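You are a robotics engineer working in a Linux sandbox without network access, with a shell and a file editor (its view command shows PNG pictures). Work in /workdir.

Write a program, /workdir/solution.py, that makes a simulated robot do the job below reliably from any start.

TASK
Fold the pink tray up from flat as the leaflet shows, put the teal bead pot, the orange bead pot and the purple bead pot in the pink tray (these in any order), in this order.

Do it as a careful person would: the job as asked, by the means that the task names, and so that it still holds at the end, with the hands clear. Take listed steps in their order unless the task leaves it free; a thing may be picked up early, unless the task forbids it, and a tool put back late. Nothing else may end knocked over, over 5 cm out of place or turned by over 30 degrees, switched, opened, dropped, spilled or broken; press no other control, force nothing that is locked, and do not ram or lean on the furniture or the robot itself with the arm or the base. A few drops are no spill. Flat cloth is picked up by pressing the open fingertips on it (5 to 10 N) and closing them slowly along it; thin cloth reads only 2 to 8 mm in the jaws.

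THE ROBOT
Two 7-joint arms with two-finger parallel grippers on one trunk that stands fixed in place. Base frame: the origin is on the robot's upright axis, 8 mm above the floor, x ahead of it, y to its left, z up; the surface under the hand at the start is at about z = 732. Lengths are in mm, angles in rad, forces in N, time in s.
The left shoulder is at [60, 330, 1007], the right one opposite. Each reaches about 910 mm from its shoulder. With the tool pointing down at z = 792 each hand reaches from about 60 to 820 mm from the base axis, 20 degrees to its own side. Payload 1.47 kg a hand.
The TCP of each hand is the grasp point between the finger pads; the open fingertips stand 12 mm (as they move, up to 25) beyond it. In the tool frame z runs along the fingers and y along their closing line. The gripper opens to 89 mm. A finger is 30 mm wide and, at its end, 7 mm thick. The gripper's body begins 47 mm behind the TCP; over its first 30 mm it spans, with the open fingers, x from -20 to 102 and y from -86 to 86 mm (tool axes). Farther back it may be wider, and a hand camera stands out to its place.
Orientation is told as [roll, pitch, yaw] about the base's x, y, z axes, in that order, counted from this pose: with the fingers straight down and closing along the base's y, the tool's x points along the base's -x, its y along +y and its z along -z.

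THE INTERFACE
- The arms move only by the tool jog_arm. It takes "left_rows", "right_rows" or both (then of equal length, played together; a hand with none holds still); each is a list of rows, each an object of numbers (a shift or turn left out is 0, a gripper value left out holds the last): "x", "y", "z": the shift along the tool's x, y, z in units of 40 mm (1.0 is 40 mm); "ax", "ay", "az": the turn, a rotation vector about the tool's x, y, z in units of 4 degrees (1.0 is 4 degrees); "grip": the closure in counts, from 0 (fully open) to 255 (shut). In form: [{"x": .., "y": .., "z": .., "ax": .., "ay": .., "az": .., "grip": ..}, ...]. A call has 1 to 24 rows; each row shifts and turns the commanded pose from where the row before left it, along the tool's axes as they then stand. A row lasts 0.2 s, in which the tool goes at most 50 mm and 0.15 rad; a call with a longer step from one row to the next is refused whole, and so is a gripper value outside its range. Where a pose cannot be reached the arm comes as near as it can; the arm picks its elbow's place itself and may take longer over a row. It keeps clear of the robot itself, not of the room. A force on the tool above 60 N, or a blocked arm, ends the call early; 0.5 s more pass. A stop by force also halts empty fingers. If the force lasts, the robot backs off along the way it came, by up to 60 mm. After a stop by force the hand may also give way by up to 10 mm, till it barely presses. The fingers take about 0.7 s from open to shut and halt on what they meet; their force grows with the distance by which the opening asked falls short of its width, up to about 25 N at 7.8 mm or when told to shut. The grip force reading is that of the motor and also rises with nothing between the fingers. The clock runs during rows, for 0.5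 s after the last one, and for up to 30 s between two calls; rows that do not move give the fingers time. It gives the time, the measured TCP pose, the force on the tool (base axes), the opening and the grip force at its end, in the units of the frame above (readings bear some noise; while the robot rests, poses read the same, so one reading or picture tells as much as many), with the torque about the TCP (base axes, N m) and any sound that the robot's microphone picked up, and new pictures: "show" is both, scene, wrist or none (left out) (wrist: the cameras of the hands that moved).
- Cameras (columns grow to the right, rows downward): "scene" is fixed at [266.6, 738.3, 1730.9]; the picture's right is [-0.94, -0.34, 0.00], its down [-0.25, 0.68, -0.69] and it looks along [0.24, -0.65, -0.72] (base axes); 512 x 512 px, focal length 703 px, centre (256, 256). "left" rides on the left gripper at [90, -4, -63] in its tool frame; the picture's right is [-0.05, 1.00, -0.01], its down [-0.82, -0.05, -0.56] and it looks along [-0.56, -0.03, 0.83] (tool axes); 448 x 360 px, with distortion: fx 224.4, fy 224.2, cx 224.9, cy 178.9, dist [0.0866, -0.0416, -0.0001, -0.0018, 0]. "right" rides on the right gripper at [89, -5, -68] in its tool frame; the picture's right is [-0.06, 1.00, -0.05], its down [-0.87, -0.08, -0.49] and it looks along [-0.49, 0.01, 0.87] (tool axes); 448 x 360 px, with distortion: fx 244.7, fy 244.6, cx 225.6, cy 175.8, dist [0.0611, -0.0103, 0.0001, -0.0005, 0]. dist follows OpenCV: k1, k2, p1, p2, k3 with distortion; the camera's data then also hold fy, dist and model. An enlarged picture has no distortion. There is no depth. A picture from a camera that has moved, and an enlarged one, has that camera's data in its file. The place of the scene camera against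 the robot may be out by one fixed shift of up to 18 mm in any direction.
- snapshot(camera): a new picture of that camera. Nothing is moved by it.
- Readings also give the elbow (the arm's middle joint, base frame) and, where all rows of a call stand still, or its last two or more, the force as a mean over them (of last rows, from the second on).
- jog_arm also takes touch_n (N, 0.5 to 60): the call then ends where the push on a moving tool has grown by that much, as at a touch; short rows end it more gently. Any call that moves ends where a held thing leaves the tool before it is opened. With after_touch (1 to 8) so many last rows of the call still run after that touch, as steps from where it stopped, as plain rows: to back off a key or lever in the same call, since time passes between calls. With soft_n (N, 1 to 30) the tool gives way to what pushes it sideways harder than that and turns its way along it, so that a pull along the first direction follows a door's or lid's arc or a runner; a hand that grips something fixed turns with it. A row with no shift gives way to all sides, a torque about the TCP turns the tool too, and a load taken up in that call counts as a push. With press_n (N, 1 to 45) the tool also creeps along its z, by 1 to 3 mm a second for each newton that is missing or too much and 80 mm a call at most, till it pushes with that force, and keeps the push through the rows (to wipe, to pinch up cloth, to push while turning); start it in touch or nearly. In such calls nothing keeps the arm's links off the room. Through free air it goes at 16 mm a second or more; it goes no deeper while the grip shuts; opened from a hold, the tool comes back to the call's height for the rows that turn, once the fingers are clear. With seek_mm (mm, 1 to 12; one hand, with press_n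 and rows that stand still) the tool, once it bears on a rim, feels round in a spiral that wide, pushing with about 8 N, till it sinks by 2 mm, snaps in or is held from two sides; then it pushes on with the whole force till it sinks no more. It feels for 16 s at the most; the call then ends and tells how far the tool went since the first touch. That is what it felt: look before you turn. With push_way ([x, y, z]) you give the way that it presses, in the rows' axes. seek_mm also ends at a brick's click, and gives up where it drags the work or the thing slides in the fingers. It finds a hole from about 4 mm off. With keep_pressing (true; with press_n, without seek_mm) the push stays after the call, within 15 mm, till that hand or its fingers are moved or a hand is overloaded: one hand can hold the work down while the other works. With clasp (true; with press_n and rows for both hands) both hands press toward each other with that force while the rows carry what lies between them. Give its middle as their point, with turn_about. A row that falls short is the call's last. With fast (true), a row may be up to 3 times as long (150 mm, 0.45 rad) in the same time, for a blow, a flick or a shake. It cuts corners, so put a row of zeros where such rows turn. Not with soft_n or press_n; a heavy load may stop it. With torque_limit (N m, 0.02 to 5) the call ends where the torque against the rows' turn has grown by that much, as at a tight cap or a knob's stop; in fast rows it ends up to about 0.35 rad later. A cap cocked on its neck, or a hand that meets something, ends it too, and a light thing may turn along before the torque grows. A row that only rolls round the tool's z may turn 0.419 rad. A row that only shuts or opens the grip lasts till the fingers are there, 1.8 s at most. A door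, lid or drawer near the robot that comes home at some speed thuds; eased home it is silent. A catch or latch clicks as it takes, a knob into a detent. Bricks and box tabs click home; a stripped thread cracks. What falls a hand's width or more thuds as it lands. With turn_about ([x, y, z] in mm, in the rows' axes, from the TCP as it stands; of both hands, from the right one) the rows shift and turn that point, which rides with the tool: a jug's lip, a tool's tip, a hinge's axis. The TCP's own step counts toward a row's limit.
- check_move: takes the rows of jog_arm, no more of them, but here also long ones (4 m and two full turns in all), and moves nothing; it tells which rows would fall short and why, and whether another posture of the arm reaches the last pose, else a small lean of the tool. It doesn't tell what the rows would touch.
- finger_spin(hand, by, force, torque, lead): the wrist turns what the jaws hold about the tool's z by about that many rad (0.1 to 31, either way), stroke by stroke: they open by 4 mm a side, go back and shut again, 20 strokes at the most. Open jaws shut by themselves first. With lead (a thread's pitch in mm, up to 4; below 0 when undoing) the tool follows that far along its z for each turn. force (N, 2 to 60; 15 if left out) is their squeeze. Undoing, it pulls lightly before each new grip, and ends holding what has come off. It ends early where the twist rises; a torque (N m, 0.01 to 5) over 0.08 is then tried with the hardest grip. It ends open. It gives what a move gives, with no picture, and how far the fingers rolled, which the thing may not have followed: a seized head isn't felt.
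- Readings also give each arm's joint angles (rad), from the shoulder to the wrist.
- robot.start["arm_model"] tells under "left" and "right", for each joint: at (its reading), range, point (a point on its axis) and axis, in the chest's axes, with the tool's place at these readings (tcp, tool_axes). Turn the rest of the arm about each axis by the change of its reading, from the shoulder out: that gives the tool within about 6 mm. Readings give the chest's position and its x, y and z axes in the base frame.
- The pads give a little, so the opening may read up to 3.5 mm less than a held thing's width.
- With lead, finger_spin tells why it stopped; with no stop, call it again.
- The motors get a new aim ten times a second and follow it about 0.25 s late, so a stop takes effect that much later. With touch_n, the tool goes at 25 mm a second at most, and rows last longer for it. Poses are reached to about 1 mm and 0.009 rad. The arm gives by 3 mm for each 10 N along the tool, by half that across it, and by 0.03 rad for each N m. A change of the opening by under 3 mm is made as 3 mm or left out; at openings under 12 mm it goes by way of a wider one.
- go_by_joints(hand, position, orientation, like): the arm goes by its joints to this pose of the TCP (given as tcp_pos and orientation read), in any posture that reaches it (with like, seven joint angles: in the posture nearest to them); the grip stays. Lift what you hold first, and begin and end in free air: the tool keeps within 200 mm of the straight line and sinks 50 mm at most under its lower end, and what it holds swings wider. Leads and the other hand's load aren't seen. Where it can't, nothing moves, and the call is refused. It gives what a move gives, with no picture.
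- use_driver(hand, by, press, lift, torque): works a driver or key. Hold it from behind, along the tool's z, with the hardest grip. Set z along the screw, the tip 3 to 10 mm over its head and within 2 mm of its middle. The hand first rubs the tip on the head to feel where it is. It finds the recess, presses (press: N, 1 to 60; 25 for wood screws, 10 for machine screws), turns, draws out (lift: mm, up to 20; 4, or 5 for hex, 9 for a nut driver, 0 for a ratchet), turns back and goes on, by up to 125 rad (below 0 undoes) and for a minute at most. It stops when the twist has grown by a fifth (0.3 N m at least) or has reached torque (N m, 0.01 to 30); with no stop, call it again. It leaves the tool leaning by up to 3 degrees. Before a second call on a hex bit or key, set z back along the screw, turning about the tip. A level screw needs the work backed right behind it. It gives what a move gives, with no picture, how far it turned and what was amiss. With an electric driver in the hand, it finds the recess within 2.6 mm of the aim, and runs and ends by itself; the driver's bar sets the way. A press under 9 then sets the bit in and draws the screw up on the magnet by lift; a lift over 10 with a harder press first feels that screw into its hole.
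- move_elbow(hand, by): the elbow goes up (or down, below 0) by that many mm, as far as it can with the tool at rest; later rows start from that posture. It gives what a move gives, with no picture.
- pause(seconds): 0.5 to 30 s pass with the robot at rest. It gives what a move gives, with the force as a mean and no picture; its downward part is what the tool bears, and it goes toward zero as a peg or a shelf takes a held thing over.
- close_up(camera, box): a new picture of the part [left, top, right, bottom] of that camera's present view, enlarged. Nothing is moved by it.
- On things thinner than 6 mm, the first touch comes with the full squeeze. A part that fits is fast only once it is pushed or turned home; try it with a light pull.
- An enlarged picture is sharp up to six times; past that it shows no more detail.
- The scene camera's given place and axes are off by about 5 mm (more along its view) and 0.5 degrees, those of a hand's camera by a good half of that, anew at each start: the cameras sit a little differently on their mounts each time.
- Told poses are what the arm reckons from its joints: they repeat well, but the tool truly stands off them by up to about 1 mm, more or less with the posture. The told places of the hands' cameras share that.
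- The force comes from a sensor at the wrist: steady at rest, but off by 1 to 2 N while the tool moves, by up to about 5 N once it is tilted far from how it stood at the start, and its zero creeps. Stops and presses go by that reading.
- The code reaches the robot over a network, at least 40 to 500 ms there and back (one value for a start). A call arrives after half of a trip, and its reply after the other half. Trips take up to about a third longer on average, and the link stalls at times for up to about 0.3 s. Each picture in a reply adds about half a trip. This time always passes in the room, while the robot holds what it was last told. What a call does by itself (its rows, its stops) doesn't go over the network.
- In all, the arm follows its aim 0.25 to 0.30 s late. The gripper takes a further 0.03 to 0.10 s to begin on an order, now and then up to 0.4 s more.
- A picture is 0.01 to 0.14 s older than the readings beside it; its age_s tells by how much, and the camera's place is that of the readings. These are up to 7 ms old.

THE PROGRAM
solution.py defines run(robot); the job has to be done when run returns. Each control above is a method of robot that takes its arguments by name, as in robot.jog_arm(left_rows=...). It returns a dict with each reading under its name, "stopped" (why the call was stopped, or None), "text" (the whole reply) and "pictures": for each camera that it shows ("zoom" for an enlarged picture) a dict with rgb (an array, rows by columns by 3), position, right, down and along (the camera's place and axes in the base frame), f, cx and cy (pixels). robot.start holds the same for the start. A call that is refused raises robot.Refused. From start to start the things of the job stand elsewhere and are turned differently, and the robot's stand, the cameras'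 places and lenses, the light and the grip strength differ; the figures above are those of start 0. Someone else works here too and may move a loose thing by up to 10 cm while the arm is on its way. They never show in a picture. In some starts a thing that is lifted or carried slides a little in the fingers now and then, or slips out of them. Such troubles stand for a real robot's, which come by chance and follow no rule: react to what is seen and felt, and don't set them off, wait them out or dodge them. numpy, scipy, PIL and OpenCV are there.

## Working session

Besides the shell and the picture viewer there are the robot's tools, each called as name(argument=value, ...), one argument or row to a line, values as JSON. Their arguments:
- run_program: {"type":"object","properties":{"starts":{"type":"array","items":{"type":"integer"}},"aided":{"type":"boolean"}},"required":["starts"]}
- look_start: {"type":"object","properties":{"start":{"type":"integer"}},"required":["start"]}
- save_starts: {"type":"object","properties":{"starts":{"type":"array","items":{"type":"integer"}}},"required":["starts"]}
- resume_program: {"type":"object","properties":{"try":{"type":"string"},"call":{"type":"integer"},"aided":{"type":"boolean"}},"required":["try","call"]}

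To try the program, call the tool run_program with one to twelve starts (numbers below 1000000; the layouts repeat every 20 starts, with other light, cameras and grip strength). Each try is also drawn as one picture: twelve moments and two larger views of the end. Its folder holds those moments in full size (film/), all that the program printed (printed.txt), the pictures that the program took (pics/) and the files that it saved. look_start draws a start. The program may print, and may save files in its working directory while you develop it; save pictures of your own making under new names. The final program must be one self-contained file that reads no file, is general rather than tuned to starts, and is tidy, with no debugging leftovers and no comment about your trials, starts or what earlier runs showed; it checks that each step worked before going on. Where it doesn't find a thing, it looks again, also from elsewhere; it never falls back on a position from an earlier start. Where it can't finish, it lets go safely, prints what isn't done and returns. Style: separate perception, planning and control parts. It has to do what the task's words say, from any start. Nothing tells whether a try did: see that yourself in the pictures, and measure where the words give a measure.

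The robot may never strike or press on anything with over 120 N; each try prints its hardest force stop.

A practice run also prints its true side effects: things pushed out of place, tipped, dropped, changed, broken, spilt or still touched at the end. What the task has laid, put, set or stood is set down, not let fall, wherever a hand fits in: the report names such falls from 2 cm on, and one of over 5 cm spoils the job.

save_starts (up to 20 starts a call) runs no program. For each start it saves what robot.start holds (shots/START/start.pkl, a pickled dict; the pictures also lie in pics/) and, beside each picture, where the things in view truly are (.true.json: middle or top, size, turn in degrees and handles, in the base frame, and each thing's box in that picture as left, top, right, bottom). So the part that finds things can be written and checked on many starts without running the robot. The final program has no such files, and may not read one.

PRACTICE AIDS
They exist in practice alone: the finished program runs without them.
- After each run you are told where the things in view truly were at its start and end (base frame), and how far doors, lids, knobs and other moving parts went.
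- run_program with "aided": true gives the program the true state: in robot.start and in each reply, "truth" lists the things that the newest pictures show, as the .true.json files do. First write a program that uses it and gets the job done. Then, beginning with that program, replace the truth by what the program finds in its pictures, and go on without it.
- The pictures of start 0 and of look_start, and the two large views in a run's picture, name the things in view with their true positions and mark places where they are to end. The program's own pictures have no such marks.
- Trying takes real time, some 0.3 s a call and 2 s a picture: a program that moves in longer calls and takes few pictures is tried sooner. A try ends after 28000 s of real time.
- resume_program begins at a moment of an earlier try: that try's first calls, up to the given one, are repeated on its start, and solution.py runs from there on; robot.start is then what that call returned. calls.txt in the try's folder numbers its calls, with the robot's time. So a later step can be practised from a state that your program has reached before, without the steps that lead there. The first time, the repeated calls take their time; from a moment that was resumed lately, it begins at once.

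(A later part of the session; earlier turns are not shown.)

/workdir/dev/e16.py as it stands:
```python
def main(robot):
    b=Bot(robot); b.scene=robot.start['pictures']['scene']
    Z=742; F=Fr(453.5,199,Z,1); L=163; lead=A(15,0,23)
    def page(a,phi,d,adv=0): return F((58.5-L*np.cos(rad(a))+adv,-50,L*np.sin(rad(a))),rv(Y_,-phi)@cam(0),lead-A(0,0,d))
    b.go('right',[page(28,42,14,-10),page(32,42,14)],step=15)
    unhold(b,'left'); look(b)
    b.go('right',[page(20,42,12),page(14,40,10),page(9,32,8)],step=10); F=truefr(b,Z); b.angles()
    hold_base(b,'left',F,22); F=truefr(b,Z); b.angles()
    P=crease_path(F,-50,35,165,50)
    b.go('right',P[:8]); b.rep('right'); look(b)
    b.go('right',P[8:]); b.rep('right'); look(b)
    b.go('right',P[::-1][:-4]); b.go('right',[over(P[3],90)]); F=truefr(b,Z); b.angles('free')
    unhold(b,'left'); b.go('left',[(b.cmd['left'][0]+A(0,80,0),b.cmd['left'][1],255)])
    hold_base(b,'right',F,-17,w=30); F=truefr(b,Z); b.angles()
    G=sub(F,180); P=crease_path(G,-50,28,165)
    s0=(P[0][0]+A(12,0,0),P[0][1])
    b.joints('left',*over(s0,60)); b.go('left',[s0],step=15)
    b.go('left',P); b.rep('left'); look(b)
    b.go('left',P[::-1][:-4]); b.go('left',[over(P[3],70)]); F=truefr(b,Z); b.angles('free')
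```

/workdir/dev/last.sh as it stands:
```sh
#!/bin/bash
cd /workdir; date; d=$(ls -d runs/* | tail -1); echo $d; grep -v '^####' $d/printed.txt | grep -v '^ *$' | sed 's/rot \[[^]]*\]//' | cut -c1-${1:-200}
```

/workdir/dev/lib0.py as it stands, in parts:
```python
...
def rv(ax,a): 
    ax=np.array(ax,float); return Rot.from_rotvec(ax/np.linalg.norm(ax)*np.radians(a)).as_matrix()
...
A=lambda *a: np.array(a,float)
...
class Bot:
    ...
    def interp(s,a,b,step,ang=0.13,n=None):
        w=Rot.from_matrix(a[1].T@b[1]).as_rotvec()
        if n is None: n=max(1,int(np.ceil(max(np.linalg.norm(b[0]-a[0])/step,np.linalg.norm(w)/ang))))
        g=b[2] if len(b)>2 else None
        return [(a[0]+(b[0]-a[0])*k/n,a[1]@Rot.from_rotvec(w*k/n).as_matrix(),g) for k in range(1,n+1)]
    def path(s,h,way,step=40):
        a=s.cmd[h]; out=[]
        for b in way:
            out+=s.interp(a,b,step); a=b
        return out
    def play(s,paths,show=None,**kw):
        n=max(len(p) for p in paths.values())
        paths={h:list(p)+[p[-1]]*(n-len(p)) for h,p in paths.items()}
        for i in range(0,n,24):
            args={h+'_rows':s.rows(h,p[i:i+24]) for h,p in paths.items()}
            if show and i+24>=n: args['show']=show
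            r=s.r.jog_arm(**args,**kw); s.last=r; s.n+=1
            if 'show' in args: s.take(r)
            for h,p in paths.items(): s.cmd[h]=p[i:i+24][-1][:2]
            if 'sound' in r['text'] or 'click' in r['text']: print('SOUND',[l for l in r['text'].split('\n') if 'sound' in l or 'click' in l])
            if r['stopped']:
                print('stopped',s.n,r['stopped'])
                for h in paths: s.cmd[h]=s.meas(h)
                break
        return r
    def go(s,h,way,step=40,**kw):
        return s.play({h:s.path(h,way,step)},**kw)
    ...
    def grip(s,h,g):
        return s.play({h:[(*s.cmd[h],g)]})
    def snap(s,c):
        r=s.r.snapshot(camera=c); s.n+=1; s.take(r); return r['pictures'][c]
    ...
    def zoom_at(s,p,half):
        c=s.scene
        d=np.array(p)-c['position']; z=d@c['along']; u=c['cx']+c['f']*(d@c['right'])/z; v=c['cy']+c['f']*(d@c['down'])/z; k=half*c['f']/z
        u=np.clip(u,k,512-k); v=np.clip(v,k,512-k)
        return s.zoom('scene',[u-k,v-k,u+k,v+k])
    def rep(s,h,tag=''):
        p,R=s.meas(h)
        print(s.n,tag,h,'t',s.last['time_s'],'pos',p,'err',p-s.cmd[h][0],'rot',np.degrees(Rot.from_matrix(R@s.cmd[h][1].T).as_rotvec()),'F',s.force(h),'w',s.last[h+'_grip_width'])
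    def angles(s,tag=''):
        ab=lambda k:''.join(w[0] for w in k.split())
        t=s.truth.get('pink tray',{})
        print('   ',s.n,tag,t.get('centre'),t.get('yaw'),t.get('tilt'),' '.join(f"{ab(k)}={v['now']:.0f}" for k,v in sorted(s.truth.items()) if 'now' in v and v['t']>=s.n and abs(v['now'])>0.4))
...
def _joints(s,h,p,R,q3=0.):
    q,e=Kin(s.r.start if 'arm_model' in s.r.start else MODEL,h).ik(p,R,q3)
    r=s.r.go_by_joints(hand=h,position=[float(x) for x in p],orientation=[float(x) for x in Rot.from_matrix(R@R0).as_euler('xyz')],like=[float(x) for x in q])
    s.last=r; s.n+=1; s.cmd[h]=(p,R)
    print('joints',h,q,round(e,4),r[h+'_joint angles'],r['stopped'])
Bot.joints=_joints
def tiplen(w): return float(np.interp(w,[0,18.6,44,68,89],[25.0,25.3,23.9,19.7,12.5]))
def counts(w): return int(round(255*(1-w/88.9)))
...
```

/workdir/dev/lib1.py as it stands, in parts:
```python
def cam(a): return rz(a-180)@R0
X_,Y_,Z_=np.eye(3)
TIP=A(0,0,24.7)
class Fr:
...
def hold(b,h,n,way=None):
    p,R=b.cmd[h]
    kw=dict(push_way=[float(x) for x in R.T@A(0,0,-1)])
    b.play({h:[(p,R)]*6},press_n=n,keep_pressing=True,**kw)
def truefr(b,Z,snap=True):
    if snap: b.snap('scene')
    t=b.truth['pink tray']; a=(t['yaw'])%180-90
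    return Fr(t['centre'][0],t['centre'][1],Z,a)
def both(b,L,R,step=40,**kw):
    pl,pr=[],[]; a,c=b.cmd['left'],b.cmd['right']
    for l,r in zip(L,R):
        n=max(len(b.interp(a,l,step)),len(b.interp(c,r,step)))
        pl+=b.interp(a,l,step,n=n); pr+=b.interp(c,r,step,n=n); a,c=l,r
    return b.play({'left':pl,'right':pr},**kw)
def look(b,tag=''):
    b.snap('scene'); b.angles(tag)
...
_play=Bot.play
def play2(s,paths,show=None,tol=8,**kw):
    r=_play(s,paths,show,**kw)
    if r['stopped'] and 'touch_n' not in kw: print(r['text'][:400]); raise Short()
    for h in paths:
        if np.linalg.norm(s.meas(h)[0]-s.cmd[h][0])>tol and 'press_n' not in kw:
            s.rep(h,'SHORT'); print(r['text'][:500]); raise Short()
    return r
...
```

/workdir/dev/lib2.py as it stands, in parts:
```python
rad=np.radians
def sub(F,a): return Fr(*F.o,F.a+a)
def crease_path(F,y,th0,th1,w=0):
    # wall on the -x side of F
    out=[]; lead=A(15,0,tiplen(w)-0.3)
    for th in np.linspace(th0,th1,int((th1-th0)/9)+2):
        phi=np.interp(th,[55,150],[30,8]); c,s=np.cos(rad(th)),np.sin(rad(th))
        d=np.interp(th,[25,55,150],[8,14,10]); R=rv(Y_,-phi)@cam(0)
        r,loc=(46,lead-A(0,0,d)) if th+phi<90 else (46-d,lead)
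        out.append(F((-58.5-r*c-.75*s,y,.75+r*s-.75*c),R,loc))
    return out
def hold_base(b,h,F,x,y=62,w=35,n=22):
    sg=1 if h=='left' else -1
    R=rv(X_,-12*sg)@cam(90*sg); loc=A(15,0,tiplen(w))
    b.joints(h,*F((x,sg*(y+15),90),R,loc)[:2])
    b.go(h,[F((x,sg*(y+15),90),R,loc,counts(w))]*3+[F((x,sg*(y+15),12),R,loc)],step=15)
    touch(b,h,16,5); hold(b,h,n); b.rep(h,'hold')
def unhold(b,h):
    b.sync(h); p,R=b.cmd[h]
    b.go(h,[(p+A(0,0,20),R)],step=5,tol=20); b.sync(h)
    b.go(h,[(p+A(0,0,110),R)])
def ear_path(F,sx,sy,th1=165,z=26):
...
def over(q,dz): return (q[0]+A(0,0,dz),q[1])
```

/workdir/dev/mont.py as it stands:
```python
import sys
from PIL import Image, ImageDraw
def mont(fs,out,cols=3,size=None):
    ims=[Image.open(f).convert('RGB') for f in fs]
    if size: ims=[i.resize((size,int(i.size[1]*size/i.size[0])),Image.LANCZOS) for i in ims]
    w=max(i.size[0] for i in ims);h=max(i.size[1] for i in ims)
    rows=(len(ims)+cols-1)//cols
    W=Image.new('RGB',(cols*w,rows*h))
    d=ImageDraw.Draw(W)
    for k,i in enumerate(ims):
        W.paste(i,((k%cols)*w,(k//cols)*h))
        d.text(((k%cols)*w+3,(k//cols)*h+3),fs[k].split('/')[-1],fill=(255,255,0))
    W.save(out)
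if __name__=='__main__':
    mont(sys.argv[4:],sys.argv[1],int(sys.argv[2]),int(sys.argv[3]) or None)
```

resume_program(
  try="021_start4",
  call=40,
  aided=true,
)

```text
start 4: the program ran to its end; ended at 111 s after 19 calls; force stops 0; side effects: gift tray is still touched; picture: runs/026_start4/film.png
truly, at the start (base frame, mm): pink tray middle [485.0, 154.0, 743.0], turned -90.0 degrees; bead pot middle [376.0, -142.0, 773.0], turned -54.0 degrees; pink tray inside top [489.0, 154.0, 744.0], turned -90.0 degrees; bead pot middle [452.0, -140.0, 773.0], turned -89.0 degrees; bead pot middle [544.0, -145.0, 773.0], turned -119.0 degrees; pot board middle [456.0, -133.0, 748.0], turned -90.0 degrees; pink tray front wall middle [403.0, 154.0, 743.0], turned to -0.0 degrees (shut 90.0, open 0.0); pink tray left front ear middle [404.0, 273.0, 743.0], turned to -0.0 degrees (shut 90.0, open 0.0); pink tray left outer wall middle [484.0, 273.0, 743.0], turned to 0.0 degrees (shut 90.0, open 0.0); pink tray right front ear middle [405.0, 35.0, 743.0], turned to -0.0 degrees (shut 90.0, open 0.0); pink tray back wall middle [566.0, 154.0, 743.0], turned to -0.0 degrees (shut 90.0, open 0.0); pink tray right outer wall middle [485.0, 35.0, 743.0], turned to 0.0 degrees (shut 90.0, open 0.0); pink tray left wall top middle [484.0, 298.0, 743.0], turned to -0.0 degrees (shut 90.0, open 0.0); pink tray right wall top middle [485.0, 10.0, 743.0], turned to -0.0 degrees (shut 90.0, open 0.0); pink tray left inner wall middle [484.0, 323.0, 743.0], turned to -0.0 degrees (shut 90.0, open 0.0); pink tray left back ear middle [564.0, 273.0, 743.0], turned to 0.0 degrees (shut 90.0, open 0.0)
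truly, at the end (base frame, mm): pink tray middle [460.0, 199.0, 743.0], turned -88.0 degrees; pink tray inside top [464.0, 199.0, 744.0], turned -88.0 degrees; bead pot middle [544.0, -145.0, 773.0], turned -119.0 degrees; pink tray left outer wall middle [455.0, 317.0, 744.0], turned to 0.3 degrees (shut 90.0, open 0.0); pink tray left back ear middle [532.0, 320.0, 755.0], turned to 0.1 degrees (shut 90.0, open 0.0); pink tray left wall top middle [454.0, 343.0, 744.0], turned to -0.0 degrees (shut 90.0, open 0.0); pink tray back wall middle [538.0, 202.0, 755.0], turned to 31.5 degrees (shut 90.0, open 0.0); pink tray left inner wall middle [453.0, 368.0, 744.0], turned to 0.0 degrees (shut 90.0, open 0.0); pink tray left front ear middle [375.0, 314.0, 744.0], turned to -0.1 degrees (shut 90.0, open 0.0); pink tray front wall middle [378.0, 195.0, 744.0], turned to 1.1 degrees (shut 90.0, open 0.0); pink tray right front ear middle [384.0, 77.0, 744.0], turned to -0.0 degrees (shut 90.0, open 0.0); pink tray right outer wall middle [464.0, 80.0, 744.0], turned to 0.3 degrees (shut 90.0, open 0.0); pink tray right wall top middle [465.0, 54.0, 744.0], turned to -0.0 degrees (shut 90.0, open 0.0); pink tray right back ear middle [541.0, 83.0, 755.0], turned to 0.1 degrees (shut 90.0, open 0.0); pink tray right inner wall middle [466.0, 30.0, 744.0], turned to 0.0 degrees (shut 90.0, open 0.0); gift tray leaflet middle [730.0, 208.0, 875.0], turned -94.0 degrees
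truly, parts that move: pink tray front wall turns from 90 (shut) to 0 (open) degrees: -0 at the start, -0 to 1.4 on the way, 1.1 at the end; pink tray left front ear turns from 90 (shut) to 0 (open) degrees: -0 at the start, -0.1 to -0 on the way, -0.1 at the end; pink tray left outer wall turns from 90 (shut) to 0 (open) degrees: 0 at the start, 0 to 0.6 on the way, 0.3 at the end; pink tray right front ear turns from 90 (shut) to 0 (open) degrees: -0 at the start, -0 to -0 on the way, -0 at the end; pink tray back wall turns from 90 (shut) to 0 (open) degrees: -0 at the start, -0 to 31.5 on the way, 31.5 at the end; pink tray right outer wall turns from 90 (shut) to 0 (open) degrees: 0 at the start, 0 to 0.6 on the way, 0.3 at the end; pink tray left wall top turns from 90 (shut) to 0 (open) degrees: -0 at the start, -0 to -0 on the way, -0 at the end; pink tray right wall top turns from 90 (shut) to 0 (open) degrees: -0 at the start, -0 to -0 on the way, -0 at the end
```

```bash
cd /workdir && dev/last.sh | cut -c1-150; d=$(ls -d runs/* | tail -1); tail -1 $d/calls.txt | cut -c1-150; ls $d/pics/*.png | xargs -n1 basename | tr '\n' ' '
```

```text
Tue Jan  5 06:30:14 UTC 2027
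runs/026_start4
    4  [463.0, 199.0, 774.0] -89.0 31 bw=32 fw=1 low=1 row=1
    6  [459.0, 199.0, 743.0] -88.0 0 bw=32 fw=1
joints left [0.07 0.   0.   2.39 0.31 0.75 1.45] 0.0 [0.127, -0.003, -0.059, 2.395, 0.307, 0.749, 1.449] None
stopped 9 stopped in row 7 (left hand): the force on the tool changed by as much as was asked; the commanded pose now lies on the row's line, as far a
10 hold left t 96.8 pos [479.6 267.  770.5] err [ 0.6 -0.1 -0.7]  F [-7.3  0.1 22.3] w 36.9
    11  [460.0, 199.0, 743.0] -88.0 0 bw=32 fw=1
12  right t 100.2 pos [383.5 146.2 792.5] err [-0.4  -0.11  0.29]  F [-0.2 -0.3 -0.3] w 49.8
    13  [460.0, 199.0, 743.0] -88.0 0 bw=32 fw=1
14  right t 103.4 pos [419.9 146.7 772.8] err [ 0.04 -0.87 -0.23]  F [-0.3 -0.3  0. ] w 49.8
    15  [460.0, 199.0, 743.0] -88.0 0 bw=32 fw=1
    18 free [460.0, 199.0, 743.0] -88.0 0 bw=32 fw=1
stopped 19 stopped in row 3 (left hand): the held thing left the tool; the commanded pose is now the measured one
time_s: 111.2
left_tcp_pos: [479.5, 267.2, 771.3]
left_orientation: [-0.002, -0.206, -1.532]
left_ft_force: [-0.7, 0.5, 1.5]
left_torque: [0.08, -0.15, 0.05]
left_grip_width: 35.0
left_finger_force: 0.1
left_joint angles: [0.127, 0.222, -0.03, 2.423, 0.442, 0.513, 1.318]
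left_elbow: [174.9, 317.1, 1280.9]
right_tcp_pos: [363.3, 145.1, 872.4]
right_orientation: [-0.003, 0.497, -3.119]
right_ft_forc
59 111.2 s jog_arm
056_scene.png 061_scene.png 063_scene.png 069_scene.png 071_scene.png 073_scene.png 077_scene.png 
```

```bash
cd /workdir && python3 - <<'EOF'
import re
s=open('dev/lib2.py').read()
s=s.replace("""    b.go(h,[(p+A(0,0,20),R)],step=5,tol=20); b.sync(h)
""","""    _play(b,{h:b.path(h,[(p+A(0,0,20),R)],5)}); b.sync(h)
    b.go(h,[(p+A(0,0,25),R)],step=5); b.sync(h)
""").replace("phi=np.interp(th,[55,150],[30,8])","phi=np.interp(th,[48,150],[42,8])").replace("[25,55,150],[8,14,10]","[25,45,150],[10,14,10]")
s=s.replace("def crease_path(F,y,th0,th1,w=0):","def crease_path(F,y,th0,th1,w=0,p0=42):").replace("[42,8]","[p0,8]")
open('dev/lib2.py','w').write(s)
s=open('dev/e16.py').read()
s=s.replace("[page(20,42,12),page(14,40,10),page(9,32,8)]","[page(22,42,14),page(12,42,14)]").replace("crease_path(F,-50,35,165,50)","crease_path(F,-50,48,165,50)").replace("crease_path(G,-50,28,165)","crease_path(G,-50,30,165,0,15)")
s=s.replace("hold_base(b,'left',F,22); F=truefr(b,Z); b.angles()","""R=rv(X_,-12)@cam(90); loc=A(15,0,tiplen(35))
    b.joints('left',*F((22,77,90),R,loc)[:2])
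    b.go('left',[F((22,77,90),R,loc,counts(35))]*3+[F((22,77,20),R,loc)],step=15)
    both(b,[F((22,77,3),R,loc)],[crease_path(F,-50,48,165,50)[0]],step=2); look(b); b.rep('left'); b.rep('right')
    hold(b,'left',22); F=truefr(b,Z); b.angles()""")
open('dev/e16.py','w').write(s)
s=open('dev/lib0.py').read()
s=s.replace("print('stopped',s.n,r['stopped'])","if 'as much as was asked' not in r['stopped']: print('stopped',s.n,r['stopped'])").replace("    print('joints',h,q,round(e,4),r[h+'_joint angles'],r['stopped'])","    if r['stopped']: print('joints',h,r['stopped'])")
open('dev/lib0.py','w').write(s)
s=open('dev/lib1.py').read()
s=s.replace("print(r['text'][:400]); raise","raise").replace("print(r['text'][:500]); raise","print(r['text'][-300:]); raise")
open('dev/lib1.py','w').write(s)
EOF
cat dev/lib0.py dev/lib1.py dev/lib2.py dev/e16.py > solution.py
```

```text
(no output)
```

resume_program(
  try="021_start4",
  call=40,
  aided=true,
)

```text
start 4: the program ran to its end; ended at 143 s after 32 calls; force stops 0; side effects: gift tray is still touched; gift tray back is still touched; picture: runs/027_start4/film.png
truly, at the start (base frame, mm): pink tray middle [485.0, 154.0, 743.0], turned -90.0 degrees; bead pot middle [376.0, -142.0, 773.0], turned -54.0 degrees; pink tray inside top [489.0, 154.0, 744.0], turned -90.0 degrees; bead pot middle [452.0, -140.0, 773.0], turned -89.0 degrees; bead pot middle [544.0, -145.0, 773.0], turned -119.0 degrees; pot board middle [456.0, -133.0, 748.0], turned -90.0 degrees; pink tray front wall middle [403.0, 154.0, 743.0], turned to -0.0 degrees (shut 90.0, open 0.0); pink tray left front ear middle [404.0, 273.0, 743.0], turned to -0.0 degrees (shut 90.0, open 0.0); pink tray left outer wall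 middle [484.0, 273.0, 743.0], turned to 0.0 degrees (shut 90.0, open 0.0); pink tray right front ear middle [405.0, 35.0, 743.0], turned to -0.0 degrees (shut 90.0, open 0.0); pink tray back wall middle [566.0, 154.0, 743.0], turned to -0.0 degrees (shut 90.0, open 0.0); pink tray right outer wall middle [485.0, 35.0, 743.0], turned to 0.0 degrees (shut 90.0, open 0.0); pink tray left wall top middle [484.0, 298.0, 743.0], turned to -0.0 degrees (shut 90.0, open 0.0); pink tray right wall top middle [485.0, 10.0, 743.0], turned to -0.0 degrees (shut 90.0, open 0.0); pink tray left inner wall middle [484.0, 323.0, 743.0], turned to -0.0 degrees (shut 90.0, open 0.0); pink tray left back ear middle [564.0, 273.0, 743.0], turned to 0.0 degrees (shut 90.0, open 0.0)
truly, at the end (base frame, mm): pink tray middle [475.0, 202.0, 743.0], turned -85.0 degrees; bead pot middle [376.0, -142.0, 773.0], turned -54.0 degrees; pink tray inside top [479.0, 203.0, 744.0], turned -85.0 degrees; bead pot middle [452.0, -140.0, 773.0], turned -89.0 degrees; pink tray back wall middle [514.0, 206.0, 755.0], turned to 149.1 degrees (shut 90.0, open 0.0); pink tray right outer wall middle [486.0, 84.0, 743.0], turned to 0.2 degrees (shut 90.0, open 0.0); pink tray left back ear middle [509.0, 323.0, 763.0], turned to -22.9 degrees (shut 90.0, open 0.0); pink tray right back ear middle [531.0, 90.0, 763.0], turned to -22.9 degrees (shut 90.0, open 0.0); pink tray right wall top middle [489.0, 59.0, 744.0], turned to -0.0 degrees (shut 90.0, open 0.0); pink tray right front ear middle [407.0, 77.0, 746.0], turned to 0.0 degrees (shut 90.0, open 0.0); pink tray left outer wall middle [464.0, 321.0, 743.0], turned to 0.0 degrees (shut 90.0, open 0.0); pink tray front wall middle [394.0, 195.0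, 746.0], turned to 6.1 degrees (shut 90.0, open 0.0); pink tray right inner wall middle [491.0, 34.0, 744.0], turned to 0.1 degrees (shut 90.0, open 0.0); pink tray left wall top middle [462.0, 346.0, 743.0], turned to -0.0 degrees (shut 90.0, open 0.0); pink tray left inner wall middle [459.0, 371.0, 743.0], turned to 0.0 degrees (shut 90.0, open 0.0); pink tray left front ear middle [385.0, 313.0, 746.0], turned to 1.3 degrees (shut 90.0, open 0.0)
truly, parts that move: pink tray front wall turns from 90 (shut) to 0 (open) degrees: -0 at the start, -0 to 12.7 on the way, 6.1 at the end; pink tray left front ear turns from 90 (shut) to 0 (open) degrees: -0 at the start, -0 to 1.3 on the way, 1.3 at the end; pink tray left outer wall turns from 90 (shut) to 0 (open) degrees: 0 at the start, 0 to 4.1 on the way, 0 at the end; pink tray right front ear turns from 90 (shut) to 0 (open) degrees: -0 at the start, -0 to -0 on the way, 0 at the end; pink tray back wall turns from 90 (shut) to 0 (open) degrees: -0 at the start, -0 to 149.1 on the way, 149.1 at the end; pink tray right outer wall turns from 90 (shut) to 0 (open) degrees: 0 at the start, 0 to 0.6 on the way, 0.2 at the end; pink tray left wall top turns from 90 (shut) to 0 (open) degrees: -0 at the start, -0 to -0 on the way, -0 at the end; pink tray right wall top turns from 90 (shut) to 0 (open) degrees: -0 at the start, -0 to -0 on the way, -0 at the end
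```

```bash
cd /workdir && dev/last.sh | cut -c1-150; d=$(ls -d runs/* | tail -1); tail -1 $d/calls.txt | cut -c1-150; ls $d/pics/*.png | xargs -n1 basename | tr '\n' ' '
```

```text
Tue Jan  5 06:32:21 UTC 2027
runs/027_start4
    5  [463.0, 199.0, 774.0] -89.0 31 bw=32 fw=1 low=1 row=1
    7  [458.0, 199.0, 754.0] -89.0 11 bw=32 fw=1 low=1 row=1
    11  [474.0, 202.0, 754.0] -86.0 5 bw=28 fw=13 lbe=3 low=4 row=1
11  left t 96.4 pos [479.4 267.5 775.2] err [0.58 0.73 3.22]  F [-0.9  0.7  5.6] w 35.7
11  right t 96.4 pos [352.4 146.9 772. ] err [ 0.29 -0.24 -0.83]  F [-1.  -2.4 -2.2] w 49.0
    13  [475.0, 202.0, 743.0] -85.0 0 bw=28 fw=7 lbe=1 lfe=1 low=1 row=0
14  right t 102.5 pos [407.3 145.4 790.9] err [-0.38 -0.52 -0.08]  F [-0.2 -0.2 -0.2] w 49.8
    15  [475.0, 202.0, 743.0] -85.0 0 bw=28 fw=6 lbe=1 lfe=1 low=1 row=0
16  right t 105.6 pos [438.1 148.5 773. ] err [ 0.5  -0.04 -0.03]  F [-0.1 -0.2  0.1] w 49.8
    17  [475.0, 202.0, 743.0] -85.0 0 bw=28 fw=6 lbe=1 lfe=1 low=1 row=0
    20 free [475.0, 202.0, 743.0] -85.0 0 bw=28 fw=6 lbe=1 lfe=1 low=1 row=0
stopped 21 stopped in row 4 (left hand): the held thing left the tool; the commanded pose is now the measured one
28 hold right t 129.7 pos [465.5 134.2 770.7] err [ 1.2  0.5 -0.7]  F [-7.1 -8.6 22.1] w 31.5
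    29  [475.0, 202.0, 743.0] -85.0 0 bw=28 fw=6 lbe=1 lfe=1 low=1 row=0
32 SHORT left t 142.7 pos [516.9 255.3 784.6] err [ 4.21 -0.19  9.44]  F [ 1.6  2.2 15.2] w 0.0
nger_force: 4.3
right_joint angles: [0.806, 0.665, 0.012, 1.738, 0.262, 0.62, 2.089]
right_elbow: [213.0, -169.0, 1205.1]
left joints allow a turn about the tool's z of: [0.175, -6.283]
chest position: [-0.7, -0.4, 1007.0]
chest axes: [[1.0, 0.0, 0.0006], [0.0, 1.0, 0.0003], [-0.0006, -0.0003, 1.0]]
72 142.7 s jog_arm
056_scene.png 062_scene.png 064_scene.png 069_scene.png 071_scene.png 073_scene.png 075_scene.png 079_scene.png 090_scene.png 
```

```bash
cd /workdir && cat > dev/e17.py <<'EOF'
def main(robot):
    b=Bot(robot); b.scene=b.snap('scene'); b.angles()
    b.zoom_at((490,200,760),200); b.snap('left'); b.snap('right')
    p,R=b.cmd['left']; print(b.last['left_joint angles'],b.last['left_torque'])
    for k in (1,2,3):
        b.go('left',[(p+k*A(2,0,2.5),R)]); b.rep('left'); look(b)
    b.go('left',[(p+A(30,0,20),R),(p+A(50,0,60),R)],step=10); look(b,'free')
    b.zoom_at((490,200,760),200)
EOF
cat dev/lib0.py dev/lib1.py dev/lib2.py dev/e17.py > solution.py
```

```text
(no output)
```

resume_program(
  try="027_start4",
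  call=72,
  aided=true,
)

```text
start 4: the program ran to its end; ended at 147 s after 5 calls; force stops 0; side effects: gift tray is still touched; gift tray back is still touched; picture: runs/028_start4/film.png
truly, at the start (base frame, mm): pink tray middle [485.0, 154.0, 743.0], turned -90.0 degrees; bead pot middle [376.0, -142.0, 773.0], turned -54.0 degrees; pink tray inside top [489.0, 154.0, 744.0], turned -90.0 degrees; bead pot middle [452.0, -140.0, 773.0], turned -89.0 degrees; bead pot middle [544.0, -145.0, 773.0], turned -119.0 degrees; pot board middle [456.0, -133.0, 748.0], turned -90.0 degrees; pink tray front wall middle [403.0, 154.0, 743.0], turned to -0.0 degrees (shut 90.0, open 0.0); pink tray left front ear middle [404.0, 273.0, 743.0], turned to -0.0 degrees (shut 90.0, open 0.0); pink tray left outer wall middle [484.0, 273.0, 743.0], turned to 0.0 degrees (shut 90.0, open 0.0); pink tray right front ear middle [405.0, 35.0, 743.0], turned to -0.0 degrees (shut 90.0, open 0.0); pink tray back wall middle [566.0, 154.0, 743.0], turned to -0.0 degrees (shut 90.0, open 0.0); pink tray right outer wall middle [485.0, 35.0, 743.0], turned to 0.0 degrees (shut 90.0, open 0.0); pink tray left wall top middle [484.0, 298.0, 743.0], turned to -0.0 degrees (shut 90.0, open 0.0); pink tray right wall top middle [485.0, 10.0, 743.0], turned to -0.0 degrees (shut 90.0, open 0.0); pink tray left inner wall middle [484.0, 323.0, 743.0], turned to -0.0 degrees (shut 90.0, open 0.0); pink tray left back ear middle [564.0, 273.0, 743.0], turned to 0.0 degrees (shut 90.0, open 0.0)
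truly, at the end (base frame, mm): pink tray middle [475.0, 203.0, 743.0], turned -85.0 degrees; bead pot middle [376.0, -142.0, 773.0], turned -54.0 degrees; pink tray inside top [479.0, 203.0, 744.0], turned -85.0 degrees; bead pot middle [452.0, -140.0, 773.0], turned -89.0 degrees; pink tray back wall middle [512.0, 206.0, 752.0], turned to 157.3 degrees (shut 90.0, open 0.0); pink tray left back ear middle [512.0, 312.0, 772.0], turned to -61.2 degrees (shut 90.0, open 0.0); pink tray right outer wall middle [486.0, 84.0, 743.0], turned to 0.2 degrees (shut 90.0, open 0.0); pink tray right back ear middle [532.0, 102.0, 772.0], turned to -61.2 degrees (shut 90.0, open 0.0); pink tray right wall top middle [489.0, 59.0, 744.0], turned to -0.0 degrees (shut 90.0, open 0.0); pink tray right front ear middle [407.0, 77.0, 746.0], turned to 0.0 degrees (shut 90.0, open 0.0); pink tray left outer wall middle [464.0, 321.0, 743.0], turned to 0.0 degrees (shut 90.0, open 0.0); pink tray front wall middle [394.0, 195.0, 746.0], turned to 6.1 degrees (shut 90.0, open 0.0); pink tray right inner wall middle [491.0, 34.0, 744.0], turned to 0.0 degrees (shut 90.0, open 0.0); pink tray left wall top middle [462.0, 346.0, 743.0], turned to -0.0 degrees (shut 90.0, open 0.0); pink tray left inner wall middle [459.0, 371.0, 743.0], turned to 0.0 degrees (shut 90.0, open 0.0); pink tray left front ear middle [385.0, 313.0, 746.0], turned to 1.3 degrees (shut 90.0, open 0.0)
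truly, parts that move: pink tray front wall turns from 90 (shut) to 0 (open) degrees: -0 at the start, -0 to 12.7 on the way, 6.1 at the end; pink tray left front ear turns from 90 (shut) to 0 (open) degrees: -0 at the start, -0 to 1.3 on the way, 1.3 at the end; pink tray left outer wall turns from 90 (shut) to 0 (open) degrees: 0 at the start, 0 to 4.1 on the way, 0 at the end; pink tray right front ear turns from 90 (shut) to 0 (open) degrees: -0 at the start, -0 to -0 on the way, 0 at the end; pink tray back wall turns from 90 (shut) to 0 (open) degrees: -0 at the start, -0 to 157.4 on the way, 157.3 at the end; pink tray right outer wall turns from 90 (shut) to 0 (open) degrees: 0 at the start, 0 to 0.6 on the way, 0.2 at the end; pink tray left wall top turns from 90 (shut) to 0 (open) degrees: -0 at the start, -0 to -0 on the way, -0 at the end; pink tray right wall top turns from 90 (shut) to 0 (open) degrees: -0 at the start, -0 to -0 on the way, -0 at the end
```

```bash
cd /workdir && dev/last.sh | cut -c1-150; d=$(ls -d runs/* | tail -1); python3 dev/mont.py dev/m.png 2 560 $(ls $d/pics/*.png | grep -v scene)
```

```text
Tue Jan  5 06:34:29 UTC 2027
runs/028_start4
    1  [475.0, 202.0, 743.0] -85.0 0 bw=150 fw=6 lbe=-27 lfe=1 rbe=-27
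[0.113, 0.354, 0.037, 2.135, 0.026, 0.787, -2.923] [0.02, 0.17, -0.03]
5 SHORT left t 146.6 pos [514.2 255.3 779.4] err [-4.7  0.  -7.7]  F [-1.5  0.9  5.4] w 0.0
nger_force: 4.5
right_joint angles: [0.806, 0.665, 0.012, 1.738, 0.262, 0.62, 2.089]
right_elbow: [213.0, -168.9, 1205.0]
left joints allow a turn about the tool's z of: [0.175, -6.283]
chest position: [-0.4, -0.3, 1006.9]
chest axes: [[1.0, 0.0, 0.0006], [0.0, 1.0, 0.0003], [-0.0006, -0.0003, 1.0]]
```

View /workdir/dev/m.png

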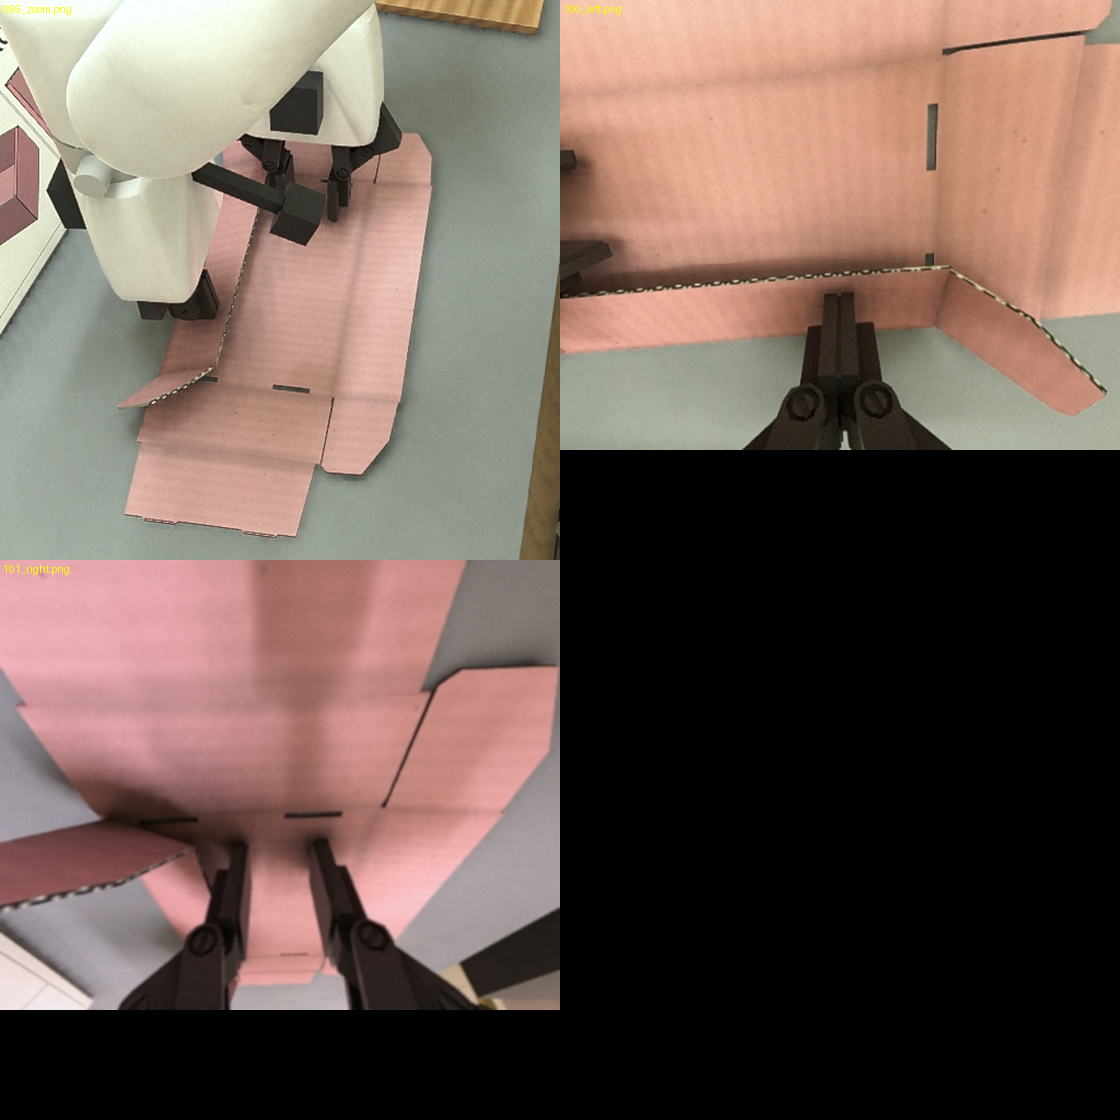

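```bash
cd /workdir && cat >> dev/lib2.py <<'EOF'
def ear_path(F,sx,sy,th1=160,z=27,wall=75):
    R=rv(X_,-10*sy)@cam(90*sy); out=[]
    hinge=A(sx*(58.5+38*np.cos(rad(wall))),sy*94,z)
    for th in [-20]+list(np.linspace(0,th1,16)):
        c,s=np.cos(rad(th)),np.sin(rad(th))
        e=A(-sx*s,sy*c,0); n=A(sx*c,sy*s,0)
        off=11*abs(n[0])+15*abs(n[1])+.75
        out.append(F(hinge+28*e+off*n,R))
    return out
def ear(b,h,F,sx,sy,**k):
    P=ear_path(F,sx,sy,**k)
    b.go(h,[(*over(P[0],50),255)]); b.go(h,[P[0]]+P[1:],step=15); b.rep(h,'ear'); b.snap(h); look(b)
    b.go(h,P[::-1][:8]+[over(P[-8],50)],step=15); look(b,'free')
EOF
cat > dev/e18.py <<'EOF'
def main(robot):
    b=Bot(robot); b.scene=robot.start['pictures']['scene']
    Z=742; F=Fr(453.5,199,Z,1)
    def G(lean,d=22,g=None): return F((-58.5,-50,.75),rv(Y_,lean)@cam(90),TIP+A(0,0,d),g)
    b.grip('right',255)
    b.go('right',[G(a) for a in np.linspace(-20,40,8)]); robot.pause(seconds=30); b.n+=1; look(b)
    b.go('right',[G(a) for a in np.linspace(40,-12,8)]); b.grip('right',counts(30)); b.go('right',[G(-12,110)]); b.go('right',[(A(400,0,900),cam(90))]); F=truefr(b,Z); b.angles('held30')
    def H(lean,d=22,g=None): return F((58.5,0,.75),rv(Y_,-lean)@cam(90),TIP+A(0,0,d),g)
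    b.go('left',[F((100,0,130),cam(90),g=counts(40)),H(-33,80),H(-33,50)]); b.go('left',[H(-33)],step=10); b.rep('left'); b.grip('left',255); b.rep('left'); look(b)
    b.go('left',[H(a) for a in np.linspace(-33,48,12)]); b.rep('left'); print(b.last['left_joint angles']); look(b)
    b.go('left',[H(a) for a in np.linspace(48,-14,9)]); b.grip('left',counts(30)); b.go('left',[H(-14,100),F((40,160,120),cam(90),g=255)]); F=truefr(b,Z); b.angles('free')
    hold_base(b,'right',F,0,y=55,w=30); F=truefr(b,Z); b.angles()
    ear(b,'left',F,1,1); ear(b,'left',F,-1,1)
    b.zoom_at(F.o,200)
EOF
cat dev/lib0.py dev/lib1.py dev/lib2.py dev/e18.py > solution.py
```

```text
(no output)
```

resume_program(
  try="025_start4",
  call=59,
  aided=true,
)

```text
start 4: the program ran to its end; ended at 176 s after 16 calls; force stops 0; side effects: gift tray back is still touched; picture: runs/029_start4/film.png
truly, at the start (base frame, mm): pink tray middle [485.0, 154.0, 743.0], turned -90.0 degrees; bead pot middle [376.0, -142.0, 773.0], turned -54.0 degrees; pink tray inside top [489.0, 154.0, 744.0], turned -90.0 degrees; bead pot middle [452.0, -140.0, 773.0], turned -89.0 degrees; bead pot middle [544.0, -145.0, 773.0], turned -119.0 degrees; pot board middle [456.0, -133.0, 748.0], turned -90.0 degrees; pink tray front wall middle [403.0, 154.0, 743.0], turned to -0.0 degrees (shut 90.0, open 0.0); pink tray left front ear middle [404.0, 273.0, 743.0], turned to -0.0 degrees (shut 90.0, open 0.0); pink tray left outer wall middle [484.0, 273.0, 743.0], turned to 0.0 degrees (shut 90.0, open 0.0); pink tray right front ear middle [405.0, 35.0, 743.0], turned to -0.0 degrees (shut 90.0, open 0.0); pink tray back wall middle [566.0, 154.0, 743.0], turned to -0.0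 degrees (shut 90.0, open 0.0); pink tray right outer wall middle [485.0, 35.0, 743.0], turned to 0.0 degrees (shut 90.0, open 0.0); pink tray left wall top middle [484.0, 298.0, 743.0], turned to -0.0 degrees (shut 90.0, open 0.0); pink tray right wall top middle [485.0, 10.0, 743.0], turned to -0.0 degrees (shut 90.0, open 0.0); pink tray left inner wall middle [484.0, 323.0, 743.0], turned to -0.0 degrees (shut 90.0, open 0.0); pink tray left back ear middle [564.0, 273.0, 743.0], turned to 0.0 degrees (shut 90.0, open 0.0)
truly, at the end (base frame, mm): pink tray middle [457.0, 197.0, 743.0], turned -89.0 degrees; bead pot middle [376.0, -142.0, 773.0], turned -54.0 degrees; pink tray inside top [461.0, 197.0, 744.0], turned -89.0 degrees; bead pot middle [452.0, -140.0, 773.0], turned -89.0 degrees; bead pot middle [544.0, -145.0, 773.0], turned -119.0 degrees; pink tray back wall middle [521.0, 198.0, 766.0], turned to 76.5 degrees (shut 90.0, open 0.0); pink tray left back ear middle [519.0, 317.0, 764.0], turned to -1.4 degrees (shut 90.0, open 0.0); pink tray right back ear middle [523.0, 80.0, 764.0], turned to -1.4 degrees (shut 90.0, open 0.0); pink tray front wall middle [392.0, 196.0, 766.0], turned to 74.7 degrees (shut 90.0, open 0.0); pink tray left outer wall middle [455.0, 316.0, 743.0], turned to 0.1 degrees (shut 90.0, open 0.0); pink tray right outer wall middle [459.0, 78.0, 743.0], turned to 0.0 degrees (shut 90.0, open 0.0); pink tray right front ear middle [395.0, 77.0, 764.0], turned to -0.1 degrees (shut 90.0, open 0.0); pink tray left wall top middle [454.0, 342.0, 743.0], turned to -0.0 degrees (shut 90.0, open 0.0); pink tray right inner wall middle [460.0, 28.0, 743.0], turned to 0.0 degrees (shut 90.0, open 0.0); pink tray right wall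 top middle [459.0, 53.0, 743.0], turned to -0.0 degrees (shut 90.0, open 0.0); pink tray left front ear middle [390.0, 315.0, 764.0], turned to -0.1 degrees (shut 90.0, open 0.0)
truly, parts that move: pink tray front wall turns from 90 (shut) to 0 (open) degrees: -0 at the start, -0 to 129.9 on the way, 74.7 at the end; pink tray left front ear turns from 90 (shut) to 0 (open) degrees: -0 at the start, -0.1 to -0 on the way, -0.1 at the end; pink tray left outer wall turns from 90 (shut) to 0 (open) degrees: 0 at the start, 0 to 0.6 on the way, 0.1 at the end; pink tray right front ear turns from 90 (shut) to 0 (open) degrees: -0 at the start, -0.1 to -0 on the way, -0.1 at the end; pink tray back wall turns from 90 (shut) to 0 (open) degrees: -0 at the start, -0 to 138.8 on the way, 76.5 at the end; pink tray right outer wall turns from 90 (shut) to 0 (open) degrees: 0 at the start, 0 to 0.7 on the way, 0 at the end; pink tray left wall top turns from 90 (shut) to 0 (open) degrees: -0 at the start, -0 to -0 on the way, -0 at the end; pink tray right wall top turns from 90 (shut) to 0 (open) degrees: -0 at the start, -0 to -0 on the way, -0 at the end
```

```bash
cd /workdir && dev/last.sh | cut -c1-150; d=$(ls -d runs/* | tail -1); tail -1 $d/calls.txt; python3 dev/mont.py dev/m.png 3 500 $(ls $d/pics/*.png | grep -v scene)
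```

```text
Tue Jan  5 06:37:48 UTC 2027
runs/029_start4
    4  [454.0, 199.0, 744.0] -89.0 0 bw=32 fw=130
    9 held30 [453.0, 199.0, 743.0] -89.0 0 fw=77
11  left t 165.1 pos [537.6 201.7 781.8] err [ 0.68  1.24 -0.12]  F [-0.4  0.   0.5] w 39.9
12  left t 166.6 pos [537.6 200.8 785.3] err [0.68 0.34 3.38]  F [-1.6 -0.1  8.9] w 2.3
    13  [450.0, 197.0, 743.0] -89.0 0 bw=55 fw=77
14  left t 170.9 pos [477.1 199.1 778.1] err [ 0.31 -0.32  4.1 ]  F [-3.3 -1.9  8.3] w 1.9
[1.635, 1.011, -1.164, 2.801, -0.264, -0.827, 2.843]
    15  [459.0, 197.0, 743.0] -89.0 0 bw=139 fw=75 lbe=-2 rbe=-2
16 SHORT left t 176.0 pos [527.2 199.6 794.9] err [ 4.41 -0.62  6.84]  F [ 0.4 -1.4 12.7] w 1.9
er_force: 0.0
right_joint angles: [0.942, 0.098, -0.178, 2.128, 0.024, 0.922, -0.82]
right_elbow: [115.1, -270.9, 1294.0]
left joints allow a turn about the tool's z of: [5.585, -1.396]
chest position: [-0.3, -0.2, 1006.9]
chest axes: [[1.0, 0.0, 0.0002], [0.0, 1.0, 0.0001], [-0.0002, -0.0001, 1.0]]
75 176.0 s jog_armTraceback (most recent call last):
  File "/workdir/dev/mont.py", line 15, in <module>
    mont(sys.argv[4:],sys.argv[1],int(sys.argv[2]),int(sys.argv[3]) or None)
    ~~~~^^^^^^^^^^^^^^^^^^^^^^^^^^^^^^^^^^^^^^^^^^^^^^^^^^^^^^^^^^^^^^^^^^^^
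  File "/workdir/dev/mont.py", line 6, in mont
    w=max(i.size[0] for i in ims);h=max(i.size[1] for i in ims)
ValueError: max() iterable argument is empty
```

```bash
cd /workdir && cat > dev/e19.py <<'EOF'
def main(robot):
    b=Bot(robot); b.scene=b.snap('scene')
    Z=742; F=truefr(b,Z,False)
    def H(lean,d=22,g=None): return F((58.5,0,.75),rv(Y_,-lean)@cam(90),TIP+A(0,0,d),g)
    b.grip('left',counts(30)); b.go('left',[H(-14,100),F((40,160,120),cam(90),g=255)]); F=truefr(b,Z); b.angles('free')
    b.joints('left',*F((60,130,100),cam(90))[:2])
    hold_base(b,'right',F,0,y=55,w=30); F=truefr(b,Z); b.angles()
    ear(b,'left',F,1,1); ear(b,'left',F,-1,1)
    b.zoom_at(F.o,200)
    unhold(b,'right'); b.go('right',[F((0,-130,100),cam(-90),g=255)])
    hold_base(b,'left',F,0,y=50,w=30); F=truefr(b,Z); b.angles()
    ear(b,'right',F,1,-1); ear(b,'right',F,-1,-1)
    b.zoom_at(F.o,200)
EOF
cat dev/lib0.py dev/lib1.py dev/lib2.py dev/e19.py > solution.py
```

```text
(no output)
```

resume_program(
  try="029_start4",
  call=75,
  aided=true,
)

```text
start 4: the program ran to its end; ended at 267 s after 45 calls; force stops 0; side effects: gift tray is still touched; picture: runs/030_start4/film.png
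truly, at the start (base frame, mm): pink tray middle [485.0, 154.0, 743.0], turned -90.0 degrees; bead pot middle [376.0, -142.0, 773.0], turned -54.0 degrees; pink tray inside top [489.0, 154.0, 744.0], turned -90.0 degrees; bead pot middle [452.0, -140.0, 773.0], turned -89.0 degrees; bead pot middle [544.0, -145.0, 773.0], turned -119.0 degrees; pot board middle [456.0, -133.0, 748.0], turned -90.0 degrees; pink tray front wall middle [403.0, 154.0, 743.0], turned to -0.0 degrees (shut 90.0, open 0.0); pink tray left front ear middle [404.0, 273.0, 743.0], turned to -0.0 degrees (shut 90.0, open 0.0); pink tray left outer wall middle [484.0, 273.0, 743.0], turned to 0.0 degrees (shut 90.0, open 0.0); pink tray right front ear middle [405.0, 35.0, 743.0], turned to -0.0 degrees (shut 90.0, open 0.0); pink tray back wall middle [566.0, 154.0, 743.0], turned to -0.0 degrees (shut 90.0, open 0.0); pink tray right outer wall middle [485.0, 35.0, 743.0], turned to 0.0 degrees (shut 90.0, open 0.0); pink tray left wall top middle [484.0, 298.0, 743.0], turned to -0.0 degrees (shut 90.0, open 0.0); pink tray right wall top middle [485.0, 10.0, 743.0], turned to -0.0 degrees (shut 90.0, open 0.0); pink tray left inner wall middle [484.0, 323.0, 743.0], turned to -0.0 degrees (shut 90.0, open 0.0); pink tray left back ear middle [564.0, 273.0, 743.0], turned to 0.0 degrees (shut 90.0, open 0.0)
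truly, at the end (base frame, mm): pink tray middle [458.0, 198.0, 743.0], turned -89.0 degrees; pink tray inside top [462.0, 198.0, 744.0], turned -89.0 degrees; bead pot middle [544.0, -145.0, 773.0], turned -119.0 degrees; pink tray left back ear middle [499.0, 294.0, 773.0], turned to 84.4 degrees (shut 90.0, open 0.0); pink tray left front ear middle [414.0, 293.0, 772.0], turned to 84.7 degrees (shut 90.0, open 0.0); pink tray left outer wall middle [456.0, 317.0, 743.0], turned to 0.1 degrees (shut 90.0, open 0.0); pink tray right front ear middle [418.0, 101.0, 772.0], turned to 84.6 degrees (shut 90.0, open 0.0); pink tray back wall middle [524.0, 199.0, 765.0], turned to 68.9 degrees (shut 90.0, open 0.0); pink tray front wall middle [391.0, 197.0, 765.0], turned to 70.8 degrees (shut 90.0, open 0.0); pink tray left wall top middle [455.0, 342.0, 743.0], turned to -0.0 degrees (shut 90.0, open 0.0); pink tray right outer wall middle [460.0, 79.0, 743.0], turned to 0.0 degrees (shut 90.0, open 0.0); pink tray right wall top middle [460.0, 54.0, 743.0], turned to -0.0 degrees (shut 90.0, open 0.0); pink tray right back ear middle [502.0, 102.0, 773.0], turned to 82.4 degrees (shut 90.0, open 0.0); pink tray left inner wall middle [455.0, 367.0, 743.0], turned to -0.0 degrees (shut 90.0, open 0.0); pink tray right inner wall middle [460.0, 29.0, 743.0], turned to 0.0 degrees (shut 90.0, open 0.0); pot board middle [456.0, -133.0, 748.0], turned -90.0 degrees
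truly, parts that move: pink tray front wall turns from 90 (shut) to 0 (open) degrees: -0 at the start, -0 to 129.9 on the way, 70.8 at the end; pink tray left front ear turns from 90 (shut) to 0 (open) degrees: -0 at the start, -0.1 to 154.7 on the way, 84.7 at the end; pink tray left outer wall turns from 90 (shut) to 0 (open) degrees: 0 at the start, 0 to 0.4 on the way, 0.1 at the end; pink tray right front ear turns from 90 (shut) to 0 (open) degrees: -0 at the start, -0.1 to 154.9 on the way, 84.6 at the end; pink tray back wall turns from 90 (shut) to 0 (open) degrees: -0 at the start, -0 to 138.8 on the way, 68.9 at the end; pink tray right outer wall turns from 90 (shut) to 0 (open) degrees: 0 at the start, 0 to 0.4 on the way, 0 at the end; pink tray left wall top turns from 90 (shut) to 0 (open) degrees: -0 at the start, -0 to -0 on the way, -0 at the end; pink tray right wall top turns from 90 (shut) to 0 (open) degrees: -0 at the start, -0 to -0 on the way, -0 at the end
```

```bash
cd /workdir && dev/last.sh | cut -c1-150; d=$(ls -d runs/* | tail -1); tail -1 $d/calls.txt; python3 dev/mont.py dev/m.png 3 500 $(ls $d/pics/*.png | grep -v scene)
```

```text
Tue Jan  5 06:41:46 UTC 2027
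runs/030_start4
    4 free [456.0, 197.0, 743.0] -89.0 0 bw=75 fw=75 lbe=-1 rbe=-1
9 hold right t 195.3 pos [458.5 137.7 770.7] err [ 1.1  0.8 -0.9]  F [-6.5 -7.7 21.7] w 31.5
    10  [457.0, 198.0, 743.0] -89.0 0 bw=75 fw=75 lbe=-1 rbe=-1
12 ear left t 203.4 pos [498.9 276.9 793.8] err [-0.26  0.63  0.48]  F [-0.1 -0.6  0.2] w 0.0
    14  [457.0, 198.0, 743.0] -89.0 0 bw=67 fw=75 lbe=151 rbe=-1
    16 free [457.0, 198.0, 743.0] -89.0 0 bw=67 fw=75 lbe=84 rbe=-1
18 ear left t 216.5 pos [412.2 274.2 792.5] err [ 0.07 -0.55 -0.82]  F [ 0.3 -0.2  0.1] w 0.0
    20  [457.0, 198.0, 743.0] -89.0 0 bw=67 fw=71 lbe=84 lfe=154 rbe=-1
    22 free [457.0, 198.0, 743.0] -89.0 0 bw=67 fw=71 lbe=84 lfe=85 rbe=-1
stopped 24 stopped in row 4 (right hand): the held thing left the tool; the commanded pose is now the measured one
31 hold left t 240.2 pos [457.5 253.2 770.8] err [ 0.9 -0.3 -0.8]  F [-7.1  0.4 22.4] w 31.5
    32  [457.0, 198.0, 743.0] -89.0 0 bw=67 fw=71 lbe=84 lfe=85 rbe=-1
34 ear right t 247.6 pos [500.8 120.1 793.2] err [-1.07 -1.15 -0.12]  F [-0.6 -0.4  0.5] w 0.0
    36  [457.0, 198.0, 743.0] -89.0 0 bw=69 fw=71 lbe=84 lfe=85 rbe=150
    38 free [457.0, 198.0, 743.0] -89.0 0 bw=69 fw=71 lbe=84 lfe=85 rbe=82
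40 ear right t 260.8 pos [415.1 119.1 792.7] err [ 0.26 -0.63 -0.62]  F [ 0.3 -0.6  0.3] w 0.0
    42  [458.0, 198.0, 743.0] -89.0 0 bw=69 fw=71 lbe=84 lfe=85 rbe=82 rfe=154
    44 free [458.0, 198.0, 743.0] -89.0 0 bw=69 fw=71 lbe=84 lfe=85 rbe=82 rfe=85
120 266.4 s close_up
```

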